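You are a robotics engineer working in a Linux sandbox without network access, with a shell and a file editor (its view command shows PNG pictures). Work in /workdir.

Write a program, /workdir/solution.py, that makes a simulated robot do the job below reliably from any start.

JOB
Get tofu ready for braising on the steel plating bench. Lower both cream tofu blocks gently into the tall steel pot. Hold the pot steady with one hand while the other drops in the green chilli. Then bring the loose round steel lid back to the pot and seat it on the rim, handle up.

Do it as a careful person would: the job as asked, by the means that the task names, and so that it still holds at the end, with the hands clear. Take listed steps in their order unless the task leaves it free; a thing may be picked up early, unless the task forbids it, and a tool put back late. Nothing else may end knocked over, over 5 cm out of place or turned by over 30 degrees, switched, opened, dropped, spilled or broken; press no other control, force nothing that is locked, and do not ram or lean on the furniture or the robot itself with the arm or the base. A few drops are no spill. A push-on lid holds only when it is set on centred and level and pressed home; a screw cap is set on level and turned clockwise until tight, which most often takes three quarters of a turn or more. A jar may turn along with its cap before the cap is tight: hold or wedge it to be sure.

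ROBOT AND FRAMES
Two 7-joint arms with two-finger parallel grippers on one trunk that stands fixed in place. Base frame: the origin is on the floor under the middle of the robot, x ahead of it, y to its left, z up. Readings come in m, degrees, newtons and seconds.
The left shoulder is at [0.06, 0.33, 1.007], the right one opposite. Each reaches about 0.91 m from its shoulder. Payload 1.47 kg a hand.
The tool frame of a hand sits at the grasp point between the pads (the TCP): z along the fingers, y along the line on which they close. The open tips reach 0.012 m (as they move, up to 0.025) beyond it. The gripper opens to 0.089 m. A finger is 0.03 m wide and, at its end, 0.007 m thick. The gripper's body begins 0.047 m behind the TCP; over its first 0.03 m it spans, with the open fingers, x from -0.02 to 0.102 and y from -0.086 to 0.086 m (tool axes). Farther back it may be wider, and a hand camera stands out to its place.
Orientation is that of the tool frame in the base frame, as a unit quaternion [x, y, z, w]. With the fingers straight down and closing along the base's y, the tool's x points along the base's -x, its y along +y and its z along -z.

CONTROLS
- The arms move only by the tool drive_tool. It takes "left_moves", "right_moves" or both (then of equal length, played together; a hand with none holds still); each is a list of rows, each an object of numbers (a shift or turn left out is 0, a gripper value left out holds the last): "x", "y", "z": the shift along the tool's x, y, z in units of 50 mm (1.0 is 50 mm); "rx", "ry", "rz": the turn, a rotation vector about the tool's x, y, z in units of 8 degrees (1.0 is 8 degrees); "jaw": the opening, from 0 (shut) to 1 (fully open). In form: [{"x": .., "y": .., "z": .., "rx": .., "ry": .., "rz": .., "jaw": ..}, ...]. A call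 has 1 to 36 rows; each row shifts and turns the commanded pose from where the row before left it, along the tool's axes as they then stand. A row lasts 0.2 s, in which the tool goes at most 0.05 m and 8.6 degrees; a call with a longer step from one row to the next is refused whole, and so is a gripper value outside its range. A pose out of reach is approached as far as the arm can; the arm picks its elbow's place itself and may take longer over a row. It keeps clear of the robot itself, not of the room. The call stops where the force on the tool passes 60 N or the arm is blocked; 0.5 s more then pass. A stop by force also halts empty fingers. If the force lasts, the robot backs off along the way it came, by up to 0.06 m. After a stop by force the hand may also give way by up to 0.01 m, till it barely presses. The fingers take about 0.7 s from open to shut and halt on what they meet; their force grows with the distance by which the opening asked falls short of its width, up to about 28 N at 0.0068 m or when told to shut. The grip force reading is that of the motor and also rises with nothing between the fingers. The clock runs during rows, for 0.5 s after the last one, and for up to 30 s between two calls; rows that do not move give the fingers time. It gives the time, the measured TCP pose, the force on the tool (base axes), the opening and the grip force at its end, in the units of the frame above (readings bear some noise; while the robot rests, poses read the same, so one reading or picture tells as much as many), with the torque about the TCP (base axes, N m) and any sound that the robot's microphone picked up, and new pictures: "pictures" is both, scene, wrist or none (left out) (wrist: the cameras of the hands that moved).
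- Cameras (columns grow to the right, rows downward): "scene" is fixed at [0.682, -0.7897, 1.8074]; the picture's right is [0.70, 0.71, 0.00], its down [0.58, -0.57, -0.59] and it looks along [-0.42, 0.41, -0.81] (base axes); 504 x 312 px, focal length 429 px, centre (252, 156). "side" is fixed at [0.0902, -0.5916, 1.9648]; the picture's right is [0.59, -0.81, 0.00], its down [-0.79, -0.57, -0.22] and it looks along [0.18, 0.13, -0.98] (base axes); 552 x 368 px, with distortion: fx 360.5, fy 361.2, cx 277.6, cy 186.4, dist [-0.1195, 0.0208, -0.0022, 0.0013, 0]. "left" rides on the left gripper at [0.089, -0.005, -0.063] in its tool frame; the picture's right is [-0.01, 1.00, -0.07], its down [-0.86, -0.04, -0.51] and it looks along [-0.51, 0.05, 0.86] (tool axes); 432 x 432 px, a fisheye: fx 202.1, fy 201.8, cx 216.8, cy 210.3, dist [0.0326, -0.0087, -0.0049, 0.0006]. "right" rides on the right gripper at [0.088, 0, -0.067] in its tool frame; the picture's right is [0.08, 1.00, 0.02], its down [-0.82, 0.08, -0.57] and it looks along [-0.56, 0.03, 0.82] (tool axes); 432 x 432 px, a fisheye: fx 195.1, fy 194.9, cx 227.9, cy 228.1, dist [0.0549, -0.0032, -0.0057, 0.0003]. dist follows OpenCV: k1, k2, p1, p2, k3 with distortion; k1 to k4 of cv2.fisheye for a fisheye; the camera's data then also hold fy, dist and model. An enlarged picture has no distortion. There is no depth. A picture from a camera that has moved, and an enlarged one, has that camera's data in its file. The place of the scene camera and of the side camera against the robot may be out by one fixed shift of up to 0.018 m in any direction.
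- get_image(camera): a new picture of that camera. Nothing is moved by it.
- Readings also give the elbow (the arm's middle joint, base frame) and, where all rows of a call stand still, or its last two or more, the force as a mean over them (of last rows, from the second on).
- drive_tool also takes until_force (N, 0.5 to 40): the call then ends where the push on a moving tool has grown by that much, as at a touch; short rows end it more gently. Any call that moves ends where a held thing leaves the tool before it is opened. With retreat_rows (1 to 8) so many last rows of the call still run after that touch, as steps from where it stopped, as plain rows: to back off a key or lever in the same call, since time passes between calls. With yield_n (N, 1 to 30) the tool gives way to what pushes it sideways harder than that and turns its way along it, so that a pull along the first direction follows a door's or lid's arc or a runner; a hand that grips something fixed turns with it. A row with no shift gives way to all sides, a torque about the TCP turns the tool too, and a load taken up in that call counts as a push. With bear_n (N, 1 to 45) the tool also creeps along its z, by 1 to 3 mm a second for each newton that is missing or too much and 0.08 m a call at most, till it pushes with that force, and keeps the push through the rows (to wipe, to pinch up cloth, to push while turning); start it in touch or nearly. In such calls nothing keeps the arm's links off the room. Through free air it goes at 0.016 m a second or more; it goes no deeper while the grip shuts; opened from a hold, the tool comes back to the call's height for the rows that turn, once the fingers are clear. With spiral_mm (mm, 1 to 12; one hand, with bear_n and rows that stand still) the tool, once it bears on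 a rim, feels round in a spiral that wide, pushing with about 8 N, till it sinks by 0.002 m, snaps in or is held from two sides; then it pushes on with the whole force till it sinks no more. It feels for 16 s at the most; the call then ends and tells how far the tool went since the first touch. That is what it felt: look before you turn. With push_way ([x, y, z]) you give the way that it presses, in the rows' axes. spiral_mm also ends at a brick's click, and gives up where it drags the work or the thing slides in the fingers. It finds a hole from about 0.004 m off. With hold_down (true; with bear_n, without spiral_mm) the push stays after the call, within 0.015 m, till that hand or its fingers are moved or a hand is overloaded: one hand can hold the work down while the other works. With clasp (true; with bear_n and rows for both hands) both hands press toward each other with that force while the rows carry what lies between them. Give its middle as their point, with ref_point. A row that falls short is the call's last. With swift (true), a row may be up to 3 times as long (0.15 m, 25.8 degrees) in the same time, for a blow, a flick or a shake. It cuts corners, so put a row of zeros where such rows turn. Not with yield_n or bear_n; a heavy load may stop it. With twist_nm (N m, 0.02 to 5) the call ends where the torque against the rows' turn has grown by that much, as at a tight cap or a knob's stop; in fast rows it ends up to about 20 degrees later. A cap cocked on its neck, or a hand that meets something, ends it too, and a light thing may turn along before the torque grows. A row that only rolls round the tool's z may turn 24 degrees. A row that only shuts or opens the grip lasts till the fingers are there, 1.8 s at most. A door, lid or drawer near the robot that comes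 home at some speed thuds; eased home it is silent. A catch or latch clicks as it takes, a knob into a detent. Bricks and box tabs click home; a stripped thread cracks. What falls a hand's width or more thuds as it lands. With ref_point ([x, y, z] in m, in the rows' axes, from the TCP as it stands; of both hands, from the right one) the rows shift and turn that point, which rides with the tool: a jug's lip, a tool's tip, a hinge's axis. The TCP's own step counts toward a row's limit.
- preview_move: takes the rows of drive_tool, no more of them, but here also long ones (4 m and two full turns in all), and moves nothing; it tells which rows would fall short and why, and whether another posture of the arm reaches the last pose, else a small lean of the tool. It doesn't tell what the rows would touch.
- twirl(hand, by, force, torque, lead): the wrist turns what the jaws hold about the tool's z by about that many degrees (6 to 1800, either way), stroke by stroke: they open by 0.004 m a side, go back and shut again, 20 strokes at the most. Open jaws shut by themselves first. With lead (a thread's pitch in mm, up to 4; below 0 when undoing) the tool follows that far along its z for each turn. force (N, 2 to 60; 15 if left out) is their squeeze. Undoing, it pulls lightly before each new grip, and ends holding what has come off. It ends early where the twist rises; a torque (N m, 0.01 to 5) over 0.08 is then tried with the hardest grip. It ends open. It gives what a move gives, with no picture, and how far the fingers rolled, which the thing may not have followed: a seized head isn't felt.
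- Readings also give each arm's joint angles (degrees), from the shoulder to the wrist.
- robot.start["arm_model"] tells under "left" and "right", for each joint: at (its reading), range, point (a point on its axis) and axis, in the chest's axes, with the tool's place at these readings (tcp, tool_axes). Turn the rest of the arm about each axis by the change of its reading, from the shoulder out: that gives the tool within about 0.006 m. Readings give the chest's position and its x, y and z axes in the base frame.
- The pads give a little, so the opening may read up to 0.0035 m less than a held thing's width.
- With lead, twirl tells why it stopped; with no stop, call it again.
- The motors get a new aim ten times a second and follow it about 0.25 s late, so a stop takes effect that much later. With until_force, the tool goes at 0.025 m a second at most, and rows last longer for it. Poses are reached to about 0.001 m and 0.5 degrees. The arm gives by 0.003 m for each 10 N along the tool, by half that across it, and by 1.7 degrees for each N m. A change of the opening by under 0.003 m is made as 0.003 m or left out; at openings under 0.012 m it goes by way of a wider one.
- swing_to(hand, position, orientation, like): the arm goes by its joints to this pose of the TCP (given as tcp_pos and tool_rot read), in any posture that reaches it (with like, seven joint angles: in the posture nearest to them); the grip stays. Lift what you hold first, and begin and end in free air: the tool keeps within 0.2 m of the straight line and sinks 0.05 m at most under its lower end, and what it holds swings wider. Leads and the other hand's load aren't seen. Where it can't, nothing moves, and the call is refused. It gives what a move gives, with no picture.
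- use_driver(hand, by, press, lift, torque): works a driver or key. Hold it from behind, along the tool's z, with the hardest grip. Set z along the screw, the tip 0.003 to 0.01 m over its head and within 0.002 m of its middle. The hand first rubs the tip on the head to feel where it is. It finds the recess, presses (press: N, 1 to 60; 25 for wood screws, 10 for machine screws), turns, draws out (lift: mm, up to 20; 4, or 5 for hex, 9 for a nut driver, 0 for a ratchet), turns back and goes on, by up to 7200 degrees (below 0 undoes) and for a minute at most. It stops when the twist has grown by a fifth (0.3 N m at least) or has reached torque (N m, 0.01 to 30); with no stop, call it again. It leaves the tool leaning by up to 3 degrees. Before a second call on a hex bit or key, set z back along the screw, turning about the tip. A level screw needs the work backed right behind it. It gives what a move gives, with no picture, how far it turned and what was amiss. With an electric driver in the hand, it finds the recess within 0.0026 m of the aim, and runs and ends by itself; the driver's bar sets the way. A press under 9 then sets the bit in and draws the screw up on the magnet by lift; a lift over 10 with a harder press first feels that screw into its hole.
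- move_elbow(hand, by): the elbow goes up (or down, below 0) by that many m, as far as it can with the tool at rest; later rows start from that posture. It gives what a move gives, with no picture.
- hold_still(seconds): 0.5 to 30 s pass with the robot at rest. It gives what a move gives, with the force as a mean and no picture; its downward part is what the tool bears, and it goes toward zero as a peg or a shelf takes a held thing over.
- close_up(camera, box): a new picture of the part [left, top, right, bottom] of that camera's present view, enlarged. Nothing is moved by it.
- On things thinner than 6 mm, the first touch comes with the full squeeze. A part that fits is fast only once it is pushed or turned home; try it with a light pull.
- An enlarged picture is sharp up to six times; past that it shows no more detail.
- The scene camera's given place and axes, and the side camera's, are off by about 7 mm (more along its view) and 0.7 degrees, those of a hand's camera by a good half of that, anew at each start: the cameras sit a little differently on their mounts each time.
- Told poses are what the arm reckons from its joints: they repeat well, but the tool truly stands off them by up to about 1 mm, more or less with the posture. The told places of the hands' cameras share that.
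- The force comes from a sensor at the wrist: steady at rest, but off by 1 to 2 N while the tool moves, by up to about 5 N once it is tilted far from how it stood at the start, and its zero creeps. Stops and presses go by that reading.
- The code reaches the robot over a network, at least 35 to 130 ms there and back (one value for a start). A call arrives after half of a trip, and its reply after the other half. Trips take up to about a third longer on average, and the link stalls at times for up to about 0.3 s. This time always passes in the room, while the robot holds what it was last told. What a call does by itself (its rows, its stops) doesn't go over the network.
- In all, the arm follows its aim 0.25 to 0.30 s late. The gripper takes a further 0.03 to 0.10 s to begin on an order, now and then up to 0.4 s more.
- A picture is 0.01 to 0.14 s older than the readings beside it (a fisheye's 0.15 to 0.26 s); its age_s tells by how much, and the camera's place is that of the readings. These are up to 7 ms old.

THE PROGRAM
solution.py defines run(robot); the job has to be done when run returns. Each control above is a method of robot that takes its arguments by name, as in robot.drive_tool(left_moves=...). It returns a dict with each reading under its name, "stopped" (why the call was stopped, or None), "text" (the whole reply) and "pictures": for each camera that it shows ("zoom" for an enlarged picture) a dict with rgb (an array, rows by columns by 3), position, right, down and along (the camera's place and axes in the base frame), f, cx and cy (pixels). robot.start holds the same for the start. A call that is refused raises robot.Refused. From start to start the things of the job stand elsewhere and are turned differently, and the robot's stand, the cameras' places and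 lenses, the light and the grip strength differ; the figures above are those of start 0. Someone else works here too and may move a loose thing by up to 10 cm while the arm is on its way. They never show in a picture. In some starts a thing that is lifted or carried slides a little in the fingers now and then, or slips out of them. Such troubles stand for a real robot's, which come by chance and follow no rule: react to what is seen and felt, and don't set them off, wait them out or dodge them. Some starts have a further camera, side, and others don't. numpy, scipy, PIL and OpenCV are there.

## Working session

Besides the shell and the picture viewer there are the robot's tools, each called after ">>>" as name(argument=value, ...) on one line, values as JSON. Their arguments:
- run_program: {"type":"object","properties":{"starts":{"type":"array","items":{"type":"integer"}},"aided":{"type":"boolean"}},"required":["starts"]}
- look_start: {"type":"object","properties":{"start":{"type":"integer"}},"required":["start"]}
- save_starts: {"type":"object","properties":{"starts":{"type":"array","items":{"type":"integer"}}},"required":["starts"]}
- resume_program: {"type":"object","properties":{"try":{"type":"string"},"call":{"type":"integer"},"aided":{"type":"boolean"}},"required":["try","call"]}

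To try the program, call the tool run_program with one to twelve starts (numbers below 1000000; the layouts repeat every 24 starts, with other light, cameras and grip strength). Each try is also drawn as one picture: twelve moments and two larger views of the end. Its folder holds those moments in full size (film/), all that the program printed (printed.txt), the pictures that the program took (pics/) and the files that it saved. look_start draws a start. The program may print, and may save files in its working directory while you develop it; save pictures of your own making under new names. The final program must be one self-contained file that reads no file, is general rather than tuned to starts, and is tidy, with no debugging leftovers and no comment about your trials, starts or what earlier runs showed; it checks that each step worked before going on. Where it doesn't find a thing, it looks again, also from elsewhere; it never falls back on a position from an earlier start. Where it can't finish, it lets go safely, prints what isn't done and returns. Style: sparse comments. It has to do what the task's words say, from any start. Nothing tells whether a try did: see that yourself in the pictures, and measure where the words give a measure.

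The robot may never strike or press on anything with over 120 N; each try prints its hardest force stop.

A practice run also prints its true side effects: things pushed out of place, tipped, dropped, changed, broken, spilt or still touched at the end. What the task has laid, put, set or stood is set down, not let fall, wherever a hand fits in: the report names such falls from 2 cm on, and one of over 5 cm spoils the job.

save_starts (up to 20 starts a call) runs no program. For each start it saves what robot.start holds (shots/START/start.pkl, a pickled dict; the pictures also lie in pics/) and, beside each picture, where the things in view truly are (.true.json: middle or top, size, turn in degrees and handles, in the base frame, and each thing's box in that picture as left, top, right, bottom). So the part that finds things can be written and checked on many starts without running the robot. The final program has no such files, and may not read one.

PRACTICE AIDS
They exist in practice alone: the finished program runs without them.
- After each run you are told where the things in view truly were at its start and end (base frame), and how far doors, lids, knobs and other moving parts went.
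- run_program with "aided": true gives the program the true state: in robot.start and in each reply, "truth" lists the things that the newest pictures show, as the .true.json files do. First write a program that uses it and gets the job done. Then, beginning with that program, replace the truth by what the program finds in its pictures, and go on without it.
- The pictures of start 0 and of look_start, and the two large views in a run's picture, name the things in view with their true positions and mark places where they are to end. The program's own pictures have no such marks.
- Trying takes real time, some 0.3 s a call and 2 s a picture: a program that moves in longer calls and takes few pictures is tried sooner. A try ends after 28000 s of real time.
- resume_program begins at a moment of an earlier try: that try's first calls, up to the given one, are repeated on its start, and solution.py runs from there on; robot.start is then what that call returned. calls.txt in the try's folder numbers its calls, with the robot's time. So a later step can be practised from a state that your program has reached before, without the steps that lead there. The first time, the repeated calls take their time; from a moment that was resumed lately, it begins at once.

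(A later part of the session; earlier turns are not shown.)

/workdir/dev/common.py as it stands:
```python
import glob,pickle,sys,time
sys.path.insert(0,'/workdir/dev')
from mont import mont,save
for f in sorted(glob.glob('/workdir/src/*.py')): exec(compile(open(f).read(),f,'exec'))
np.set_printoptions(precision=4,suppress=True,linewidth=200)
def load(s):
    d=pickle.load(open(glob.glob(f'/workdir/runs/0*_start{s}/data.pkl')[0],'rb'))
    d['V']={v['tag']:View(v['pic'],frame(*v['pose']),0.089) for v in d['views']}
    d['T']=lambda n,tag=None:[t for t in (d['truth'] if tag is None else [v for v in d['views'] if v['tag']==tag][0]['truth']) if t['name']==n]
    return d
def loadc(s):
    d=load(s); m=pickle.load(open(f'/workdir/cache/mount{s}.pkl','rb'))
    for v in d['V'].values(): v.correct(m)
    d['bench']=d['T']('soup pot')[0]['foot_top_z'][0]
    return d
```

```bash
cd /workdir; cat dev/lg.sh; cat dev/sn.py; cut -c1-230 runs/040_start4/log.txt | tail -75
```

```text
# lg.sh RUN START FROM TO
grep -v "truth\|snap " /workdir/runs/$(printf %03d $1)_start$2/log.txt | awk -v a=$3 -v b=$4 '/^[0-9]/{p=($1>=a && $1<=b)} p' | sed 's/, /,/g; s/  */ /g' | cut -c1-${W:-135}
# sn.py PATTERN zoomidx size cols RUN:START ...
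from rr import *
ims=[];labs=[]
for a in sys.argv[5:]:
    r=rec(*a.split(':'))
    for k,s in enumerate(r['snaps']):
        if any((p.isdigit() and int(p)==k) or (not p.isdigit() and p in s['where']) for p in sys.argv[1].split(',')):
            ims.append(cv2.resize(s['pics'][int(sys.argv[2])]['rgb'],(int(sys.argv[3]),)*2,interpolation=cv2.INTER_AREA)); labs.append('%s %d'%(a,k))
save('/workdir/v/a.png',mont(ims,int(sys.argv[4]),labs))
   fit pot [ 0.4296 -0.3875  0.8168] y142 =0.68 d [3.6 0.2 0. ] s1.000
   fit chilli [ 0.6728 -0.088   0.8168] y190 =1.48 d [2.4 3.1 0. ] s0.937
   fit tofu block [ 0.657  -0.2386  0.8168] y139 h30 =0.81 d [ 0.6 -0.7  0. ] s1.000
   find tongs [ 0.8846 -0.1531  0.8168] y205 =1.22
   skewer [-0.0763  1.      0.25  ]
54 135s rearrange/pick/travel r[0.5832, -0.319, 0.9047] F[-0.6, -0.5, -0.4] g81.6/0.1 q[-24, 42, 49, 80, -42, 100, 160] 
   truth [('block', [0.57, -0.334, 0.831], 0.846), ('pot', [0.427, -0.389, 0.906], -38.0), ('block', [0.657, -0.239, 0.832], 0.848), ('chilli', [0.671, -0.092, 0.826], -168.0), ('lid', [0.208, -0.606, 0.836], -66.0), ('tongs', [0.
   snap 11 rearrange/pick
   fit tofu block [ 0.5696 -0.334   0.8168] y139 h30 =1.40 d [-0.5 -0.9  0. ] s1.000
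58 137s rearrange/pick/move r[0.5829, -0.3189, 0.8791] F[-0.5, -0.1, -0.5] g81.6/0.1 q[-23, 44, 48, 82, -43, 97, 161] 
59 140s rearrange/pick/feel/move r[0.5831, -0.3183, 0.8445] F[-0.8, -0.6, -0.8] g81.6/0.1 q[-23, 46, 46, 84, -44, 93, 163] 
60 141s rearrange/pick/jaw r[0.5832, -0.3183, 0.8453] F[-0.4, 0.0, 0.7] g64.0/2.6 q[-23, 46, 46, 84, -44, 93, 163] 
61 142s rearrange/pick/jaw r[0.5832, -0.3182, 0.8455] F[-0.4, -0.2, 0.5] g62.0/3.4 q[-23, 46, 46, 84, -44, 93, 163] 
62 144s rearrange/pick/jaw r[0.5834, -0.3183, 0.8449] F[-0.3, 0.0, 1.0] g61.6/3.3 q[-24, 46, 48, 84, -45, 94, 164] 
63 146s rearrange/pick/jaw r[0.5833, -0.3182, 0.8454] F[-0.2, 0.0, 2.0] g58.0/5.2 q[-24, 46, 48, 84, -45, 94, 164] 
64 147s rearrange/lift/move r[0.5836, -0.319, 0.8901] F[-0.4, -0.4, -1.7] g57.2/3.5 q[-23, 43, 48, 81, -43, 98, 161] 
65 155s rearrange/set_down/travel r[0.5717, -0.2431, 1.0494] F[0.4, 0.1, -0.7] g57.2/3.2 q[-17, 4, 15, 103, 30, 72, -95] 
66 160s rearrange/set_down/travel r[0.5642, -0.2139, 0.8846] F[-0.6, -0.1, -0.5] g57.2/3.2 q[-9, 39, 24, 77, -1, 92, -151] 
67 162s rearrange/set_down/feel/move r[0.5635, -0.2122, 0.8501] F[-0.7, -0.1, 0.1] g57.2/3.8 q[-9, 41, 23, 81, -1, 87, -151] TOUCH
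68 164s rearrange/set_down/feel/move r[0.5641, -0.2124, 0.8481] F[-0.8, -0.4, 1.0] g57.6/3.6 q[-9, 41, 23, 81, -1, 87, -151] TOUCH
69 165s rearrange/set_down/let_go/jaw r[0.5642, -0.2122, 0.8472] F[-1.0, 0.1, 0.5] g81.6/0.0 q[-9, 41, 23, 81, -1, 87, -151] 
70 167s rearrange/set_down/let_go/move r[0.5633, -0.2125, 0.9081] F[-0.8, -0.2, 0.6] g81.6/0.0 q[-9, 37, 24, 76, 0, 94, -150] 
71 169s locate/look/travel r[0.604, -0.2436, 1.0498] F[-0.3, -0.1, -0.2] g81.6/0.1 q[-10, 29, 22, 65, 0, 99, -137] 
   truth [('block', [0.542, -0.207, 0.831], 0.846), ('pot', [0.427, -0.389, 0.906], -38.0), ('block', [0.657, -0.239, 0.832], 0.848), ('chilli', [0.671, -0.092, 0.826], -168.0), ('lid', [0.208, -0.606, 0.836], -66.0), ('tongs', [0
   snap 12 locate/look
   find tofu block [ 0.6565 -0.2378  0.8168] y140 h30 =1.15 | [ 0.5413 -0.2059  0.8168] y76 h30 =0.77
75 175s locate/look/travel r[0.5259, -0.2737, 1.172] F[-0.2, 0.0, -0.1] g81.6/0.1 q[-16, -2, 14, 88, 15, 90, -74] 
   truth [('block', [0.542, -0.207, 0.831], 0.846), ('pot', [0.427, -0.389, 0.906], -38.0), ('block', [0.657, -0.239, 0.832], 0.848), ('chilli', [0.671, -0.092, 0.826], -168.0), ('lid', [0.208, -0.606, 0.836], -66.0), ('tongs', [0
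   snap 13 locate/look
   find tofu block [ 0.6563 -0.2375  0.8168] y140 h30 =1.11 | [ 0.542  -0.2046  0.8168] y76 h30 =0.80 | [ 0.4355 -0.2063  0.8168] y47 h48 =0.57
79 181s locate/look/travel r[0.4952, -0.1548, 1.0508] F[-0.4, 0.2, -0.8] g81.6/0.1 q[-22, -8, 47, 111, -8, 69, 73] 
   truth [('block', [0.542, -0.207, 0.831], 0.846), ('pot', [0.427, -0.389, 0.906], -38.0), ('block', [0.657, -0.239, 0.832], 0.848), ('chilli', [0.671, -0.092, 0.826], -168.0), ('lid', [0.208, -0.606, 0.836], -66.0), ('tongs', [0
   snap 14 locate/look
   find tofu block [ 0.6567 -0.2375  0.8168] y140 h30 =1.18 | [ 0.5429 -0.2064  0.8168] y76 h30 =1.03 | [ 0.6299 -0.2261  0.8168] y52 h68 =0.69
   fit chilli [ 0.6695 -0.0907  0.8168] y192 =1.74 d [-0.9  0.4  0. ] s0.937
   fit tofu block [ 0.6565 -0.2376  0.8168] y140 h30 =1.05 d [0.2 0.3 0. ] s1.000
   find tongs [ 0.8787 -0.1537  0.8168] y205 =1.43
   skewer [-0.0733 -1.      0.25  ]
83 192s rearrange/pick/travel r[0.5469, -0.1913, 0.9072] F[0.1, -0.3, -1.3] g62.4/0.0 q[5, 45, 41, 77, -52, 113, 153] 
   truth [('block', [0.542, -0.207, 0.831], 0.846), ('pot', [0.427, -0.389, 0.906], -38.0), ('block', [0.657, -0.239, 0.832], 0.848), ('chilli', [0.671, -0.092, 0.826], -168.0), ('lid', [0.208, -0.606, 0.836], -66.0), ('tongs', [0
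   snap 15 rearrange/pick
   fit tofu block [ 0.5415 -0.2061  0.8168] y76 h30 =1.15 d [-1.3  0.3  0. ] s1.000
87 194s rearrange/pick/move r[0.5464, -0.1912, 0.8826] F[0.3, -0.1, -1.0] g62.4/0.1 q[5, 47, 40, 78, -52, 111, 154] 
88 197s rearrange/pick/feel/move r[0.5464, -0.1924, 0.8461] F[0.1, -0.1, -1.4] g62.4/0.0 q[5, 50, 38, 79, -53, 107, 156] 
89 199s rearrange/pick/jaw r[0.5465, -0.192, 0.8465] F[0.2, -0.4, 0.8] g44.8/4.2 q[5, 50, 38, 79, -53, 107, 156] 
90 200s rearrange/lift/move r[0.5459, -0.1911, 0.8903] F[0.2, -0.3, -2.5] g44.4/3.5 q[5, 47, 40, 77, -52, 112, 153] 
91 208s rearrange/set_down/travel r[0.5582, -0.1723, 0.9073] F[1.4, -0.3, -2.8] g44.4/3.2 q[-38, 36, 81, 120, -80, 79, -57] 
92 212s rearrange/set_down/feel/move r[0.5572, -0.1703, 0.867] F[0.9, -0.1, -1.3] g44.4/3.7 q[-34, 39, 75, 121, -83, 77, -53] TOUCH
93 213s rearrange/set_down/let_go/jaw r[0.5572, -0.1703, 0.867] F[1.1, 0.0, -1.6] g61.6/0.1 q[-34, 39, 75, 121, -83, 77, -53] 
94 214s rearrange/set_down/let_go/move r[0.557, -0.1713, 0.9273] F[0.8, 0.1, -1.6] g61.6/0.0 q[-40, 34, 83, 119, -77, 79, -59] 
95 217s locate/look/unwind r[0.5564, -0.1699, 1.1758] F[1.0, -0.1, -1.6] g61.6/0.1 q[-46, 23, 100, 91, -62, 97, -85] 
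96 220s locate/look/unwind/swing r[0.5392, -0.2428, 1.1771] F[-0.5, -0.3, 0.0] g61.6/0.0 q[2, 17, 2, 58, 11, 113, -127] 
97 223s locate/look/travel r[0.6167, -0.2284, 1.0521] F[-0.5, -0.2, -0.2] g61.6/0.1 q[2, 28, 4, 64, 9, 97, -129] 
   truth [('block', [0.568, -0.182, 0.85], 0.885), ('pot', [0.427, -0.389, 0.906], -38.0), ('block', [0.657, -0.239, 0.832], 0.848), ('chilli', [0.671, -0.092, 0.826], -168.0), ('lid', [0.208, -0.606, 0.836], -66.0), ('tongs', [0.
   snap 16 locate/look
   find tofu block [ 0.6563 -0.2375  0.8168] y140 h30 =1.17 | [ 0.5673 -0.1812  0.8168] y47 h68 =0.76 | [ 0.561  -0.0512  0.8168] y48 h30 =0.47
101 228s locate/look/travel r[0.552, -0.2481, 1.1705] F[0.2, 0.1, -0.5] g61.6/0.1 q[3, 3, 0, 82, 14, 91, -73] 
   truth [('block', [0.568, -0.182, 0.85], 0.885), ('pot', [0.427, -0.389, 0.906], -38.0), ('block', [0.657, -0.239, 0.832], 0.848), ('chilli', [0.671, -0.092, 0.826], -168.0), ('lid', [0.208, -0.606, 0.836], -66.0), ('tongs', [0.
   snap 17 locate/look
   find tofu block [ 0.6564 -0.2373  0.8168] y140 h30 =1.09 | [ 0.5676 -0.1809  0.8168] y45 h68 =0.66 | [ 0.4522 -0.1877  0.8168] y48 h48 =0.55
105 236s locate/look/travel r[0.5192, -0.1338, 1.1702] F[0.1, 0.0, -0.8] g61.6/0.1 q[12, 2, 18, 82, -15, 90, 73] 
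   truth [('block', [0.568, -0.182, 0.85], 0.885), ('pot', [0.427, -0.389, 0.906], -38.0), ('block', [0.657, -0.239, 0.832], 0.848), ('chilli', [0.671, -0.092, 0.826], -168.0), ('lid', [0.208, -0.606, 0.836], -66.0), ('tongs', [0.
   snap 18 locate/look
   find tofu block [ 0.6563 -0.2376  0.8168] y141 h30 =0.70 | [ 0.5666 -0.1788  0.8168] y47 h68 =0.43 | [ 0.758  -0.3815  0.8168] y48 h48 =0.41
109 242s locate/look/travel r[0.5015, -0.2004, 1.1716] F[0.5, 0.0, -0.8] g61.6/0.1 q[10, -13, 5, 102, 1, 76, 0] 
   truth [('block', [0.568, -0.182, 0.85], 0.885), ('pot', [0.427, -0.389, 0.906], -38.0), ('block', [0.657, -0.239, 0.832], 0.848), ('chilli', [0.671, -0.092, 0.826], -168.0), ('lid', [0.208, -0.606, 0.836], -66.0), ('tongs', [0.
   snap 19 locate/look
   find tofu block [ 0.6519 -0.2344  0.8168] y140 h68 =0.69 | [ 0.5672 -0.1807  0.8168] y47 h68 =0.48 | [ 0.7581 -0.3814  0.8168] y49 h48 =0.45
113 248s locate/look/travel r[0.5875, -0.2462, 1.1704] F[-0.4, 0.1, 0.0] g61.6/0.1 q[3, 21, -3, 55, 16, 106, -101] 
   truth [('block', [0.568, -0.182, 0.85], 0.885), ('pot', [0.427, -0.389, 0.906], -38.0), ('block', [0.657, -0.239, 0.832], 0.848), ('chilli', [0.671, -0.092, 0.826], -168.0), ('lid', [0.208, -0.606, 0.836], -66.0), ('tongs', [0.
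   snap 20 locate/look
   find tofu block [ 0.6496 -0.2318  0.8168] y140 h68 =0.84 | [ 0.568  -0.1805  0.8168] y45 h68 =0.39 | [ 0.8504 -0.0094  0.8168] y61 h48 =0.29
!!! Stopped, since the tofu block is nowhere to be seen. Not done: both tofu blocks into the pot; the chilli into the held pot; the lid onto the pot.
117 254s swing r[0.3301, -0.3299, 1.2469] F[0.0, 0.1, -0.5] g61.6/0.1 q[0, -28, 0, 95, 0, 112, 9] 
cpu 68.80675441
```

```bash
cd /workdir; cat src/30_things.py src/40_find.py
```

```text
# ---------------------------------------------------------------- the things

BUSY, CREAM, GREEN, RED, LIGHT = range(2, 7)


def line(a, b, step=0.004):
    """Points along a line, each with the line's direction."""
    a, b = np.array(a, float), np.array(b, float)
    n = max(2, round(norm(b - a) / step))
    return np.c_[a + np.outer((np.arange(n) + 0.5) / n, b - a), np.tile(unit(b - a), (n, 1))]


def circle(radius, z, n=72):
    angles = np.arange(n) * 360 / n
    return np.c_[radius * heading(angles) + z * UP, heading(angles + 90)]


def rectangle(x, y, z):
    corners = [(x, y, z), (-x, y, z), (-x, -y, z), (x, -y, z)]
    return np.vstack([line(corners[i - 1], corners[i]) for i in range(4)])


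def rod_distance(points, a, b):
    a, b = np.asarray(a), np.asarray(b)
    t = np.clip(((points - a) * (b - a)).sum(-1) / norm(b - a)**2, 0, 1)
    return norm(points - a - t[..., None] * (b - a))


@dataclass(eq=False)
class Thing:
    """Something that stands on foot. Its outline and patches (layer, weight, points) say how it looks."""
    foot: np.ndarray = None
    yaw: float = 0.0
    scale: float = 1.0
    PERIOD, TURN_STEP = 180, 10

    @property
    def axes(self):
        return turn(np.radians(self.yaw) * UP)

    @property
    def pose(self):
        return frame(self.foot, self.axes)

    @property
    def middle(self):
        return self.place(self.outline()[:, :3].mean(0))

    def place(self, local):
        return self.foot + self.scale * np.asarray(local) @ self.axes.T

    def local(self, points):
        return (points - self.foot) @ self.axes / self.scale

    def distance(self, points):
        return self.shape(self.local(points)) * self.scale

    def body(self):
        """Points that stand for the thing while it is carried."""
        top = self.outline()[::3, :3]
        return self.place(np.vstack([top, top * [1, 1, 0]]))

    def kinds(self):
        return [self]

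    def parts(self):
        """Pieces of the outline that each have to show."""
        return [self.outline()]


class Pot(Thing):
    NAME, SURE = "pot", 0.38
    RADIUS, BORE, HEIGHT, FLOOR = 0.078, 0.0745, 0.18, 0.006
    EAR = np.array([0.118, 0.040, 0.145])

    @property
    def rim(self):
        return self.place(self.HEIGHT * UP)

    def outline(self):
        x, y, z = self.EAR
        parts = [circle(0.073, self.HEIGHT), circle(0.080, self.HEIGHT)]
        for s, d in itertools.product((1, -1), (0.0045, -0.0045)):
            parts += [line((s * x + d, -y, z), (s * x + d, y, z), 0.006)]
            parts += [line((s * 0.085, k * y + d, z), (s * x, k * y + d, z), 0.006) for k in (1, -1)]
        return np.vstack(parts)

    def patches(self):
        return []

    def shape(self, q):
        r = np.hypot(q[..., 0], q[..., 1])
        return np.minimum(box_distance(np.stack([r, q[..., 2]], -1), [-1, 0], [self.RADIUS + 0.002, self.HEIGHT]),
                          box_distance(np.abs(q), -1, self.EAR + 0.005))

    def hides(self, eye, points):
        """Whether the pot stands between the eye and points outside it."""
        a, d = points[..., :2] - self.foot[:2], eye[:2] - points[..., :2]
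        top = (self.rim[2] - points[..., 2]) / np.maximum(eye[2] - points[..., 2], 1e-6)
        t = np.clip(-(a * d).sum(-1) / ((d * d).sum(-1) + 1e-12), 0, np.clip(top, 0, 1))
        ear = (self.foot[2] + self.EAR[2] - points[..., 2:]) / np.maximum(eye[2] - points[..., 2:], 1e-6)
        at_ear = np.abs((a + ear * d) @ self.axes[:2, :2]) < self.EAR[:2] + 0.012
        return (norm(a + t[..., None] * d) < self.RADIUS + 0.008) | at_ear.all(-1)


class OpenPot(Pot):
    """The pot as its wall and wire handles, for hands that work in it or on it."""

    def shape(self, q):
        q, r = np.abs(q), np.hypot(q[..., 0], q[..., 1])
        wire = np.minimum(rod_distance(q, self.EAR * [1, 0, 1], self.EAR), rod_distance(q, self.EAR * [0.6, 1, 1], self.EAR))
        return np.minimum(box_distance(np.stack([r, q[..., 2]], -1), [self.BORE, 0], [self.RADIUS, self.HEIGHT]), wire - 0.005)


class Lid(Thing):
    NAME, SURE = "lid", 0.5
    RADIUS, BAR, BAR_HEIGHT = 0.082, 0.040, 0.035

    def parts(self):
        bar = [line((-self.BAR, y, self.BAR_HEIGHT), (self.BAR, y, self.BAR_HEIGHT), 0.0025) for y in (0.004, -0.004)]
        return [circle(self.RADIUS, 0.003), np.vstack(bar)]

    def outline(self):
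        return np.vstack(self.parts())

    def patches(self):
        return [(BUSY, -0.4, circle(0.066, 0.003, 24))]

    def shape(self, q):
        r = np.hypot(q[..., 0], q[..., 1])
        return np.minimum(box_distance(np.stack([r, q[..., 2]], -1), [-1, -1], [self.RADIUS, 0.005]),
                          box_distance(np.abs(q), -1, [self.BAR + 0.005, 0.005, self.BAR_HEIGHT + 0.005]))


@dataclass(eq=False)
class Block(Thing):
    NAME, SURE = "tofu block", 0.8
    FLAT, ON_EDGE, ON_END = (0.068, 0.048, 0.030), (0.068, 0.030, 0.048), (0.048, 0.030, 0.068)
    size: tuple = FLAT

    def kinds(self):
        return [replace(self, size=size) for size in (self.FLAT, self.ON_EDGE, self.ON_END)]

    def outline(self):
        x, y, z = self.size
        return rectangle(x / 2, y / 2, z)

    def patches(self):
        x, y, z = self.size
        inside = np.vstack([rectangle(x / 2 - d, y / 2 - d, z) for d in (0.007, 0.012)])
        return [(CREAM, 0.4, inside), (CREAM, -0.3, rectangle(x / 2 + 0.02, y / 2 + 0.02, z / 2)), (BUSY, -0.6, inside)]

    def shape(self, q):
        x, y, z = self.size
        return box_distance(q, [-x / 2, -y / 2, 0], [x / 2, y / 2, z])


class Chilli(Thing):
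    """Its stalk points along x."""
    NAME, SURE, PERIOD = "chilli", 1.05, 360
    LENGTH, RADIUS = 0.123, 0.009
    PROFILE = np.array([(-0.056, 0.002), (-0.030, 0.0055), (0.0, 0.0075), (0.025, 0.0085), (0.044, 0.007)])

    def outline(self):
        return np.vstack([line((a[0], s * a[1], self.RADIUS), (b[0], s * b[1], self.RADIUS))
                          for a, b in zip(self.PROFILE, self.PROFILE[1:]) for s in (1, -1)])

    def patches(self):
        z = self.RADIUS
        inside = np.vstack([line((-0.058, 0, z), (0.058, 0, z)), self.outline() * [1, 0.5, 1, 1, 1, 1]])
        around = self.outline()
        around[:, 1] += 0.006 * np.sign(around[:, 1])
        ends = [line((s * 0.066, 0, z), (s * 0.078, 0, z), 0.002) for s in (1, -1)]
        return [(GREEN, 1.0, inside), (GREEN, -1.0, np.vstack([around] + ends))]

    def shape(self, q):
        return rod_distance(q, (-0.054, 0, self.RADIUS), (0.054, 0, self.RADIUS)) - self.RADIUS


class Tongs(Thing):
    """Its foot is under the hinge, and the arms open along x."""
    NAME, SURE, PERIOD, TURN_STEP = "tongs", 0.92, 360, 3
    LENGTH, MIDDLE = 0.272, 0.015

    @classmethod
    def arm(cls, x, side, out=0.0):
        return xyz(x, side * (0.0047 + 0.110 * x + out), cls.MIDDLE)

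    def outline(self):
        return np.vstack([line(self.arm(0.03, s, d), self.arm(0.26, s, d), 0.008)
                          for s in (1, -1) for d in (0.004, -0.004)])

    def patches(self):
        def along(spans, out=0.0):
            return np.vstack([line(self.arm(a, s, out), self.arm(b, s, out)) for s in (1, -1) for a, b in spans])
        return [(RED, 1.0, along([(0.028, 0.17), (0.22, 0.264)])), (RED, -0.8, along([(0.03, 0.26)], 0.018)),
                (RED, -0.3, along([(0.175, 0.214), (0.272, 0.29)]))]

    def shape(self, q):
        across = np.abs(q[..., 1]) - 0.0047 - 0.110 * np.clip(q[..., 0], 0, self.LENGTH)
        return box_distance(np.stack([q[..., 0], across, q[..., 2]], -1),
                            [-0.025, -0.003, 0], [self.LENGTH, 0.003, 2 * self.MIDDLE])


# ---------------------------------------------------------------- finding things

def level_grid(centre, half, step):
    g = np.arange(-round(half / step), round(half / step) + 1) * step
    return centre + np.stack(np.meshgrid(g, g, [0.0], indexing="ij"), -1)[:, :, 0]


def seen_from_above(views, grid, pot):
    layers, seen = 0, 0
    for view in views:
        more, weight = view.from_above(grid, pot)
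        layers, seen = layers + more * weight[..., None], seen + weight
    return (layers / (seen[..., None] + 0.1)).astype(np.float32), seen


def search(kind, views, centre, half, pot=None, count=4, step=0.003):
    """The likeliest places of a thing that stands at centre's height, within half of it."""
    parts, patches = kind.parts(), kind.patches()
    marks = np.vstack(parts + [points for _, _, points in patches])
    reach = int(norm(marks[:, :2]).max() / step) + 2
    grid = level_grid(centre, half + reach * step, step)
    fields = {z: cv2.GaussianBlur(seen_from_above(views, grid + z * UP, pot)[0], (0, 0), 0.6)
              for z in np.unique(marks[:, 2].round(3))}

    def response(points, weights, yaw):
        cells = np.round(points[:, :3] @ turn(np.radians(yaw) * UP).T / step).astype(int) + reach
        total = 0
        for z, field in fields.items():
            level = points[:, 2].round(3) == z
            kernel = np.zeros((2 * reach + 1, 2 * reach + 1, weights.shape[1]), np.float32)
            np.add.at(kernel, (cells[level, 0], cells[level, 1]), weights[level])
            total += sum(cv2.filter2D(field[..., k], -1, kernel[..., k]) for k in np.flatnonzero(kernel.any((0, 1))))
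        return total

    tints = [np.tile(np.eye(6)[layer] * w / len(points), (len(points), 1)) for layer, w, points in patches]
    best, best_yaw = np.full(grid.shape[:2], -9.0), np.zeros(grid.shape[:2])
    for yaw in np.arange(0, kind.PERIOD, kind.TURN_STEP):
        edges = [response(part, heading(2 * (azimuth(part[:, 3:]) + yaw)) / len(part), yaw) for part in parts]
        score = (np.mean(edges, axis=0) + np.min(edges, axis=0)) / 2
        if patches:
            score += response(marks[sum(map(len, parts)):], np.vstack(tints), yaw)
        best_yaw[score > best] = yaw
        best = np.maximum(best, score)
    peak = best == ndimage.maximum_filter(best, round(0.05 / step))
    i, j = np.nonzero(peak & (np.abs(grid - centre).max(-1) <= half))
    order = np.argsort(-best[i, j])[:count]
    return [replace(kind, foot=grid[i[k], j[k]], yaw=best_yaw[i[k], j[k]]) for k in order]


def likeness(kind, poses, views, pot=None, power=1.0):
    """How well the pictures bear out each pose (x, y, z, yaw, scale) of a thing."""
    R = turn(np.radians(poses[:, 3:4]) * UP).transpose(0, 2, 1)

    def placed(marks):
        return poses[:, None, :3] + poses[:, 4, None, None] * (marks[:, :3] @ R)

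    def mean(results):
        return (sum(w * value.mean(1) for w, (value, _) in zip(trust, results))
                / (sum(w * (0.8 * seen.mean(1) + 0.2 * seen.any()) for w, (_, seen) in zip(trust, results)) + 0.05))

    def patch(view, layer, points):
        pixels = view.project(points)
        seen = view.sees(points, pot, pixels)
        if layer == BUSY:
            total = view.sample(view.tensor, pixels)[..., ::2].sum(-1) / view.grain
            return seen * total / (total + 8), seen
        return seen * view.sample(view.tints, pixels)[..., layer - CREAM], seen

    trust = [min(view.f[0] / norm(view.position - poses[0, :3]) / 400, 2)**2 for view in views]
    parts = []
    for part in kind.parts():
        points, tangents = placed(part), part[:, 3:] @ R
        parts.append(mean([view.edges(points, tangents, power, pot) for view in views]))
    score = (np.mean(parts, axis=0) + np.min(parts, axis=0)) / 2
    for layer, weight, marks in kind.patches():
        points = placed(marks)
        score = score + weight * mean([patch(view, layer, points) for view in views])
    return score


def fit(thing, views, pot=None, shift=0.003, rise=0.0, grow=0.0):
    """The thing moved to where it suits the pictures best, and how well it does."""
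    rng = np.random.default_rng(0)
    pose, spread = np.r_[thing.foot, thing.yaw, thing.scale], np.array([shift, shift, rise, thing.TURN_STEP / 2, grow])
    for power in np.linspace(1.0, 0.7, 8):
        poses = pose + spread * rng.standard_normal((60, 5))
        poses[0] = pose
        best = poses[np.argsort(-likeness(thing, poses, views, pot, power))[:10]]
        spread = 0.3 * spread + 0.7 * np.sqrt(((best - pose)**2).mean(0))
        pose = best.mean(0)
    return replace(thing, foot=pose[:3], yaw=pose[3], scale=pose[4]), likeness(thing, pose[None], views, pot)[0]


def find(thing, views, centre, half, pot=None, count=3, rise=0.0):
    """Fitted candidates with their scores, the best first, one for each place."""
    step = 0.002 if half < 0.2 else 0.004 if isinstance(thing, Tongs) else 0.003
    found = [fit(guess, views, pot, rise=rise) for kind in thing.kinds()
             for guess in search(kind, views, centre, half, pot, count, step)]
    kept = []
    for candidate, score in sorted(found, key=lambda pair: -pair[1]):
        if all(norm(candidate.foot - other.foot) > 0.028 for other, _ in kept):
            kept.append((candidate, score))
    return kept


def pot_guesses(views):
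    """Where the pot may stand, from pictures whose cameras are only roughly known."""
    guesses = []
    for view in views:
        for z in np.arange(0.74, 0.91, 0.04):
            for thing in search(Pot(), [view], np.array([0.35, 0, z]), 0.8, count=1, step=0.005):
                guesses.append(fit(thing, [view], rise=0.015, shift=0.005))
    feet = np.array([pot.foot for pot, _ in guesses])
    scores = np.array([score for _, score in guesses])
    support = np.exp(-(norm(feet[:, None] - feet) / 0.08)**2) @ scores**4
    chosen = []
    for k in np.argsort(-support * scores):
        if all(norm(feet[k, :2] - pot.foot[:2]) > 0.15 for pot in chosen):
            chosen.append(guesses[k][0])
    return chosen


class Bench:
    """The top's height, its front edge, and where other things stand on it."""
    HALF, STEP, CLUTTER_HEIGHT = 0.72, 0.004, 0.13

    def __init__(self, views, pot, lid, things):
        self.height = pot.foot[2]
        self.grid = level_grid(pot.foot, self.HALF, self.STEP)
        layers, seen = seen_from_above(views, self.grid, pot)
        self.inward, self.edge = self._front_edge(layers, pot)
        behind = self.grid @ self.inward > self.edge
        busy = layers[..., BUSY]
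        plain = (busy < np.percentile(busy[behind & (seen > 0.3)], 15) + 0.17) & (layers[..., LIGHT] * (seen + 0.1) > 0.55 * seen)
        known = np.min([thing.distance(self.grid) for thing in things + [pot]], axis=0) < 0.025
        known |= ndimage.binary_dilation(seen < 0.5, iterations=2) & (norm(self.grid - pot.foot) < 0.2)
        labels, _ = ndimage.label(ndimage.binary_opening(behind & (plain | known), iterations=3))
        middle = len(labels) // 2
        free = (labels == labels[middle, middle]) | (behind & (lid.distance(self.grid) < 0.02))
        holes, n = ndimage.label(~free)
        free |= (np.bincount(holes.ravel(), minlength=n + 1) * self.STEP**2 < 0.0012)[holes]
        clutter = ndimage.binary_opening(~free & behind, iterations=4)
        self._room = self.STEP * ndimage.distance_transform_edt(free)
        self._clutter = self.STEP * (ndimage.distance_transform_edt(~clutter) - ndimage.distance_transform_edt(clutter))

    def _front_edge(self, layers, pot):
        best = (-np.inf,)
        facing = azimuth(pot.foot)
        for yaw in np.arange(facing - 80, facing + 80, 0.5):
            way = np.radians(2 * (yaw + 90))
            agree = layers[..., 0] * np.cos(way) + layers[..., 1] * np.sin(way)
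            votes, bins = np.histogram((pot.foot - self.grid) @ heading(yaw), 60, (0.03, 0.39), weights=agree)
            best = max(best, (votes.max(), yaw, bins[votes.argmax()] + 0.003))
        return heading(best[1]), pot.foot @ heading(best[1]) - best[2]

    def _read(self, table, points):
        cells = np.clip(np.round((points - self.grid[0, 0]) / self.STEP).astype(int), 0, len(table) - 1)
        return table[cells[..., 0], cells[..., 1]]

    def room(self, points):
        """How far the free top reaches around each point."""
        return self._read(self._room, points)

    def distance(self, points):
        aside, above = self._read(self._clutter, points), points[..., 2] - self.height - self.CLUTTER_HEIGHT
        return np.hypot(np.maximum(aside, 0), np.maximum(above, 0)) + np.minimum(np.maximum(aside, above), 0)
```

```bash
cd /workdir; cat src/20_view.py; cat dev/rr.py; cd dev; python3 sn.py 11,12,13,14,16,17,18,20 1 330 4 40:4
```

```text
# ---------------------------------------------------------------- pictures

def structure(image, blur):
    gx = cv2.Sobel(image, cv2.CV_32F, 1, 0, scale=1 / 8)
    gy = cv2.Sobel(image, cv2.CV_32F, 0, 1, scale=1 / 8)
    return cv2.GaussianBlur(np.dstack([(gx * gx).mean(2), (gx * gy).mean(2), (gy * gy).mean(2)]), (0, 0), blur)


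class View:
    """One picture with its camera. For a hand camera, tool is the TCP's pose."""

    def __init__(self, picture, tool=None, gap=0.089, load=None):
        self.rgb = np.ascontiguousarray(picture["rgb"])
        self.model = picture.get("model", "pinhole")
        self.dist = np.array(picture.get("dist", np.zeros(5)), float)
        self.f = np.array([picture["f"], picture.get("fy", picture["f"])], float)
        self.c = np.array([picture["cx"], picture["cy"]], float) - 0.5
        axes = np.column_stack([picture[k] for k in ("right", "down", "along")])
        self.told = np.array(picture["position"], float), turn(rotvec(axes))
        self.position, self.axes = self.told
        self.tool = tool
        self.clear = self._clear_part(gap, load)
        self.tone = np.sqrt(cv2.GaussianBlur(self.rgb.astype(np.float32), (0, 0), 0.6) / 255 + 0.01)
        self.tensor = structure(self.tone, 0.7)
        self.grain = 2 * np.percentile((self.tensor[..., 0] + self.tensor[..., 2])[self.clear > 0], 35) + 1e-5
        self.tints = self._tints()

    def _tints(self):
        """How cream, green, red and light each pixel is, with the camera's colour cast taken out."""
        grey = self.tone.mean(2)
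        neutral = (self.clear > 0) & (grey >= np.median(grey[self.clear > 0]))
        white = np.median(self.tone[neutral] / grey[neutral, None], axis=0)
        r, g, b = np.moveaxis(np.log((self.tone / white)**2 + 0.06), 2, 0)
        cream = np.interp((r + g) / 2 - b, [-0.05, 0.13, 0.22, 0.32], [-0.6, 1.6, 1.6, 0])
        cream *= np.clip((grey - 0.6) / 0.12, 0, 1) * (np.abs(r - g) < 0.15)
        green = np.clip((g - np.maximum(r, b) - 0.06) / 0.2, 0, 1)
        red = np.clip((r - np.maximum(g, b) - 0.12 - np.abs(g - b)) / 0.35, 0, 1)
        return np.dstack([cream, green, red, grey / np.median(grey[neutral])]).astype(np.float32)

    def correct(self, mount):
        """Applies the error of the camera's mount: a shift and a turn in tool axes."""
        if self.tool is not None:
            R = self.tool[:3, :3]
            self.position = self.told[0] + R @ mount[:3]
            self.axes = turn(R @ mount[3:]) @ self.told[1]
        return self

    def project(self, points):
        q = (points - self.position) @ self.axes
        r = np.maximum(np.hypot(q[..., 0], q[..., 1]), 1e-9)
        angle = np.arctan2(r, q[..., 2])
        if self.model == "fisheye":
            t = np.minimum(angle, 1.45)
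            k = self.dist
            xy = q[..., :2] * (t * (1 + t**2 * (k[0] + t**2 * (k[1] + t**2 * (k[2] + t**2 * k[3])))) / r)[..., None]
        else:
            xy = q[..., :2] * (np.tan(np.minimum(angle, 1.2)) / r)[..., None]
            k1, k2, p1, p2 = self.dist[:4]
            x, y = xy[..., 0], xy[..., 1]
            rr = x * x + y * y
            k = 1 + rr * (k1 + rr * k2)
            xy = np.stack([x * k + 2 * p1 * x * y + p2 * (rr + 2 * x * x),
                           y * k + 2 * p2 * x * y + p1 * (rr + 2 * y * y)], axis=-1)
        return xy * self.f + self.c

    def bearings(self, pixels):
        """Unit rays through pixels, in the camera's axes."""
        xy = ((np.asarray(pixels, float) - self.c) / self.f).reshape(-1, 1, 2)
        if self.model == "fisheye":
            xy = cv2.fisheye.undistortPoints(xy, np.eye(3), self.dist[:4])
        else:
            xy = cv2.undistortPoints(xy, np.eye(3), self.dist)
        return unit(np.c_[xy[:, 0], np.ones(len(xy))])

    @staticmethod
    def sample(image, pixels):
        grid = pixels.reshape(-1, *pixels.shape[-2:]).astype(np.float32)
        return cv2.remap(image, grid, None, cv2.INTER_LINEAR).reshape(pixels.shape[:-1] + image.shape[2:])

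    def sees(self, points, pot=None, pixels=None):
        seen = self.sample(self.clear, self.project(points) if pixels is None else pixels) > 0.99
        return seen if pot is None else seen & ~pot.hides(self.position, points)

    def edges(self, points, tangents, power=1.0, pot=None):
        """How well an edge in the picture runs along each tangent, and whether it is in view."""
        pixels = self.project(points)
        t = unit(self.project(points + 0.001 * tangents) - pixels)
        J = self.sample(self.tensor, pixels) / self.grain
        total = J[..., 0] + J[..., 2]
        along = J[..., 0] * t[..., 0]**2 + 2 * J[..., 1] * t[..., 0] * t[..., 1] + J[..., 2] * t[..., 1]**2
        seen = self.sees(points, pot, pixels)
        return seen * (total - 2 * along) / (total + 2)**power, seen

    def from_above(self, grid, pot=None):
        """For a level grid of points: the edges' way (two layers), their strength, the tints, and what is seen."""
        pixels = self.project(grid).astype(np.float32)
        J = self.sample(self.tensor, pixels) / np.float32(self.grain)
        a, b = np.gradient(pixels, axis=(0, 1))

        def form(u, v):
            return (J[..., 0] * u[..., 0] * v[..., 0] + J[..., 2] * u[..., 1] * v[..., 1]
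                    + J[..., 1] * (u[..., 0] * v[..., 1] + u[..., 1] * v[..., 0]))

        xx, xy, yy = form(a, a), form(a, b), form(b, b)
        total = J[..., 0] + J[..., 2]
        strength = total / (total + 2)
        k = strength / (xx + yy + 1e-9)
        sharp = np.minimum(np.sqrt(np.abs(a[..., 0] * b[..., 1] - a[..., 1] * b[..., 0])), 1.2)
        layers = np.dstack([k * (yy - xx), -2 * k * xy, total / (total + 8), self.sample(self.tints, pixels)])
        return layers, self.sees(grid, pot, pixels) * sharp**2

    def _clear_part(self, gap, load):
        """1 where the picture shows the room rather than the hand, its load or the lens's border."""
        h, w = self.rgb.shape[:2]
        clear = np.zeros((h, w), np.float32)
        clear[2:-2, 2:-2] = 1
        if self.model == "fisheye":
            v, u = np.mgrid[:h, :w]
            clear[np.hypot(u - self.c[0], v - self.c[1]) > 0.46 * w] = 0
        if self.tool is not None:
            parts = [np.stack(choices(*np.linspace(low - 0.005, high + 0.005, 5).T), -1) for low, high in hand_boxes(gap)[:7]]
            for part in parts + ([] if load is None else [load]):
                cv2.fillConvexPoly(clear, cv2.convexHull(self.project(carried(self.tool, part)).astype(np.int32)), 0)
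        return clear


def calibrate(views):
    """The error of a hand camera's mount, from features that several views share."""
    sift = cv2.SIFT_create(contrastThreshold=0.012)
    found = []
    for view in views:
        grey = cv2.cvtColor(view.rgb, cv2.COLOR_RGB2GRAY)
        keys, marks = sift.detectAndCompute(grey, (view.clear * 255).astype(np.uint8))
        if len(keys) > 10:
            pixels = np.array([k.pt for k in keys]) - 0.25
            found.append((view, view.bearings(pixels) @ view.told[1].T @ view.tool[:3, :3], marks))
    pairs = []
    for (a, rays_a, marks_a), (b, rays_b, marks_b) in itertools.combinations(found, 2):
        matches = cv2.BFMatcher().knnMatch(marks_a, marks_b, k=2)
        good = [(m.queryIdx, m.trainIdx) for m, n in matches if m.distance < 0.78 * n.distance]
        if good and norm(a.told[0] - b.told[0]) > 0.05:
            i, j = np.array(good).T
            pairs.append((a, b, rays_a[i], rays_b[j]))

    def misses(mount):
        Q = turn(mount[3:])
        out = []
        for a, b, rays_a, rays_b in pairs:
            A, B = a.tool[:3, :3], b.tool[:3, :3]
            u, v = rays_a @ (A @ Q).T, rays_b @ (B @ Q).T
            base = unit(b.told[0] - a.told[0] + (B - A) @ mount[:3])
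            across = np.cross(u, base)
            out.append((across * v).sum(1) / np.hypot(norm(across), norm(np.cross(v, base))))
        return np.concatenate(out)

    mount = np.zeros(6)
    if not pairs:
        return mount
    prior = np.array([0.004] * 3 + [0.008] * 3)
    for scale in (0.012, 0.005, 0.002):
        keep = np.abs(misses(mount)) < 4 * scale
        mount = optimize.least_squares(lambda m: np.r_[misses(m)[keep] / scale, m / prior], mount,
                                       loss="cauchy", x_scale=prior).x
    return mount

"""load a run's rec.pkl"""
import os; os.environ['OMP_NUM_THREADS']=os.environ['OPENBLAS_NUM_THREADS']='1'
import common, glob
from common import *
np.set_printoptions(precision=3, suppress=True, linewidth=200)
class Fake:
    class Refused(Exception): pass
    def __init__(s, start): s.start=start
def rec(run, s): return pickle.load(open(f'/workdir/runs/{int(run):03d}_start{s}/rec.pkl','rb'))
def views_of(r, k, mount=None):
    sn=r['snaps'][k]
    return [View(p, sn['tool'], sn['gap'], sn['load']).correct(r['snaps'][-1]['mount'] if mount is None else mount) for p in sn['pics']]
def room_of(r, k=-1, things=None):
    sn=r['snaps'][k]; room=Room(Fake(r['start'])); room.height=sn['height']; room.mount=sn['mount']
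    for name, v in things or sn['things']:
        t=getattr(common,name)(**v)
        if name=='Block': room.blocks.append(t)
        else: setattr(room,name.lower(),t)
    if 'bench' in r: room.bench=Bench.__new__(Bench); vars(room.bench).update(r['bench'])
    if room.pot: room.near,room.far=sorted((room.near,room.far),key=lambda a:norm(a.chain.shoulder-room.pot.foot))
    put(room.near, sn['tool']); put(room.far, room.far.rest); room.near.load=sn['load']
    return room
def put(arm, T=None, q=None, gap=None):
    if T is None: T=arm.chain.forward(np.radians(np.array([q],float)))[0][0]
    if q is None: q=np.degrees(arm.chain.solve(T[None])[0][0])
    L=arm.room.latest=dict(arm.room.latest); h=arm.name
    L[h+'_tcp_pos']=T[:3,3]; L[h+'_tool_rot']=Rotation.from_matrix(T[:3,:3]).as_quat(); L[h+'_joint angles']=q
    if gap is not None: L[h+'_finger_gap']=gap
def desc(T): return '%s y%.0f t%.0f'%(T[:3,3],azimuth(T[:3,0]),np.degrees(np.arcsin(T[2,0])))
```

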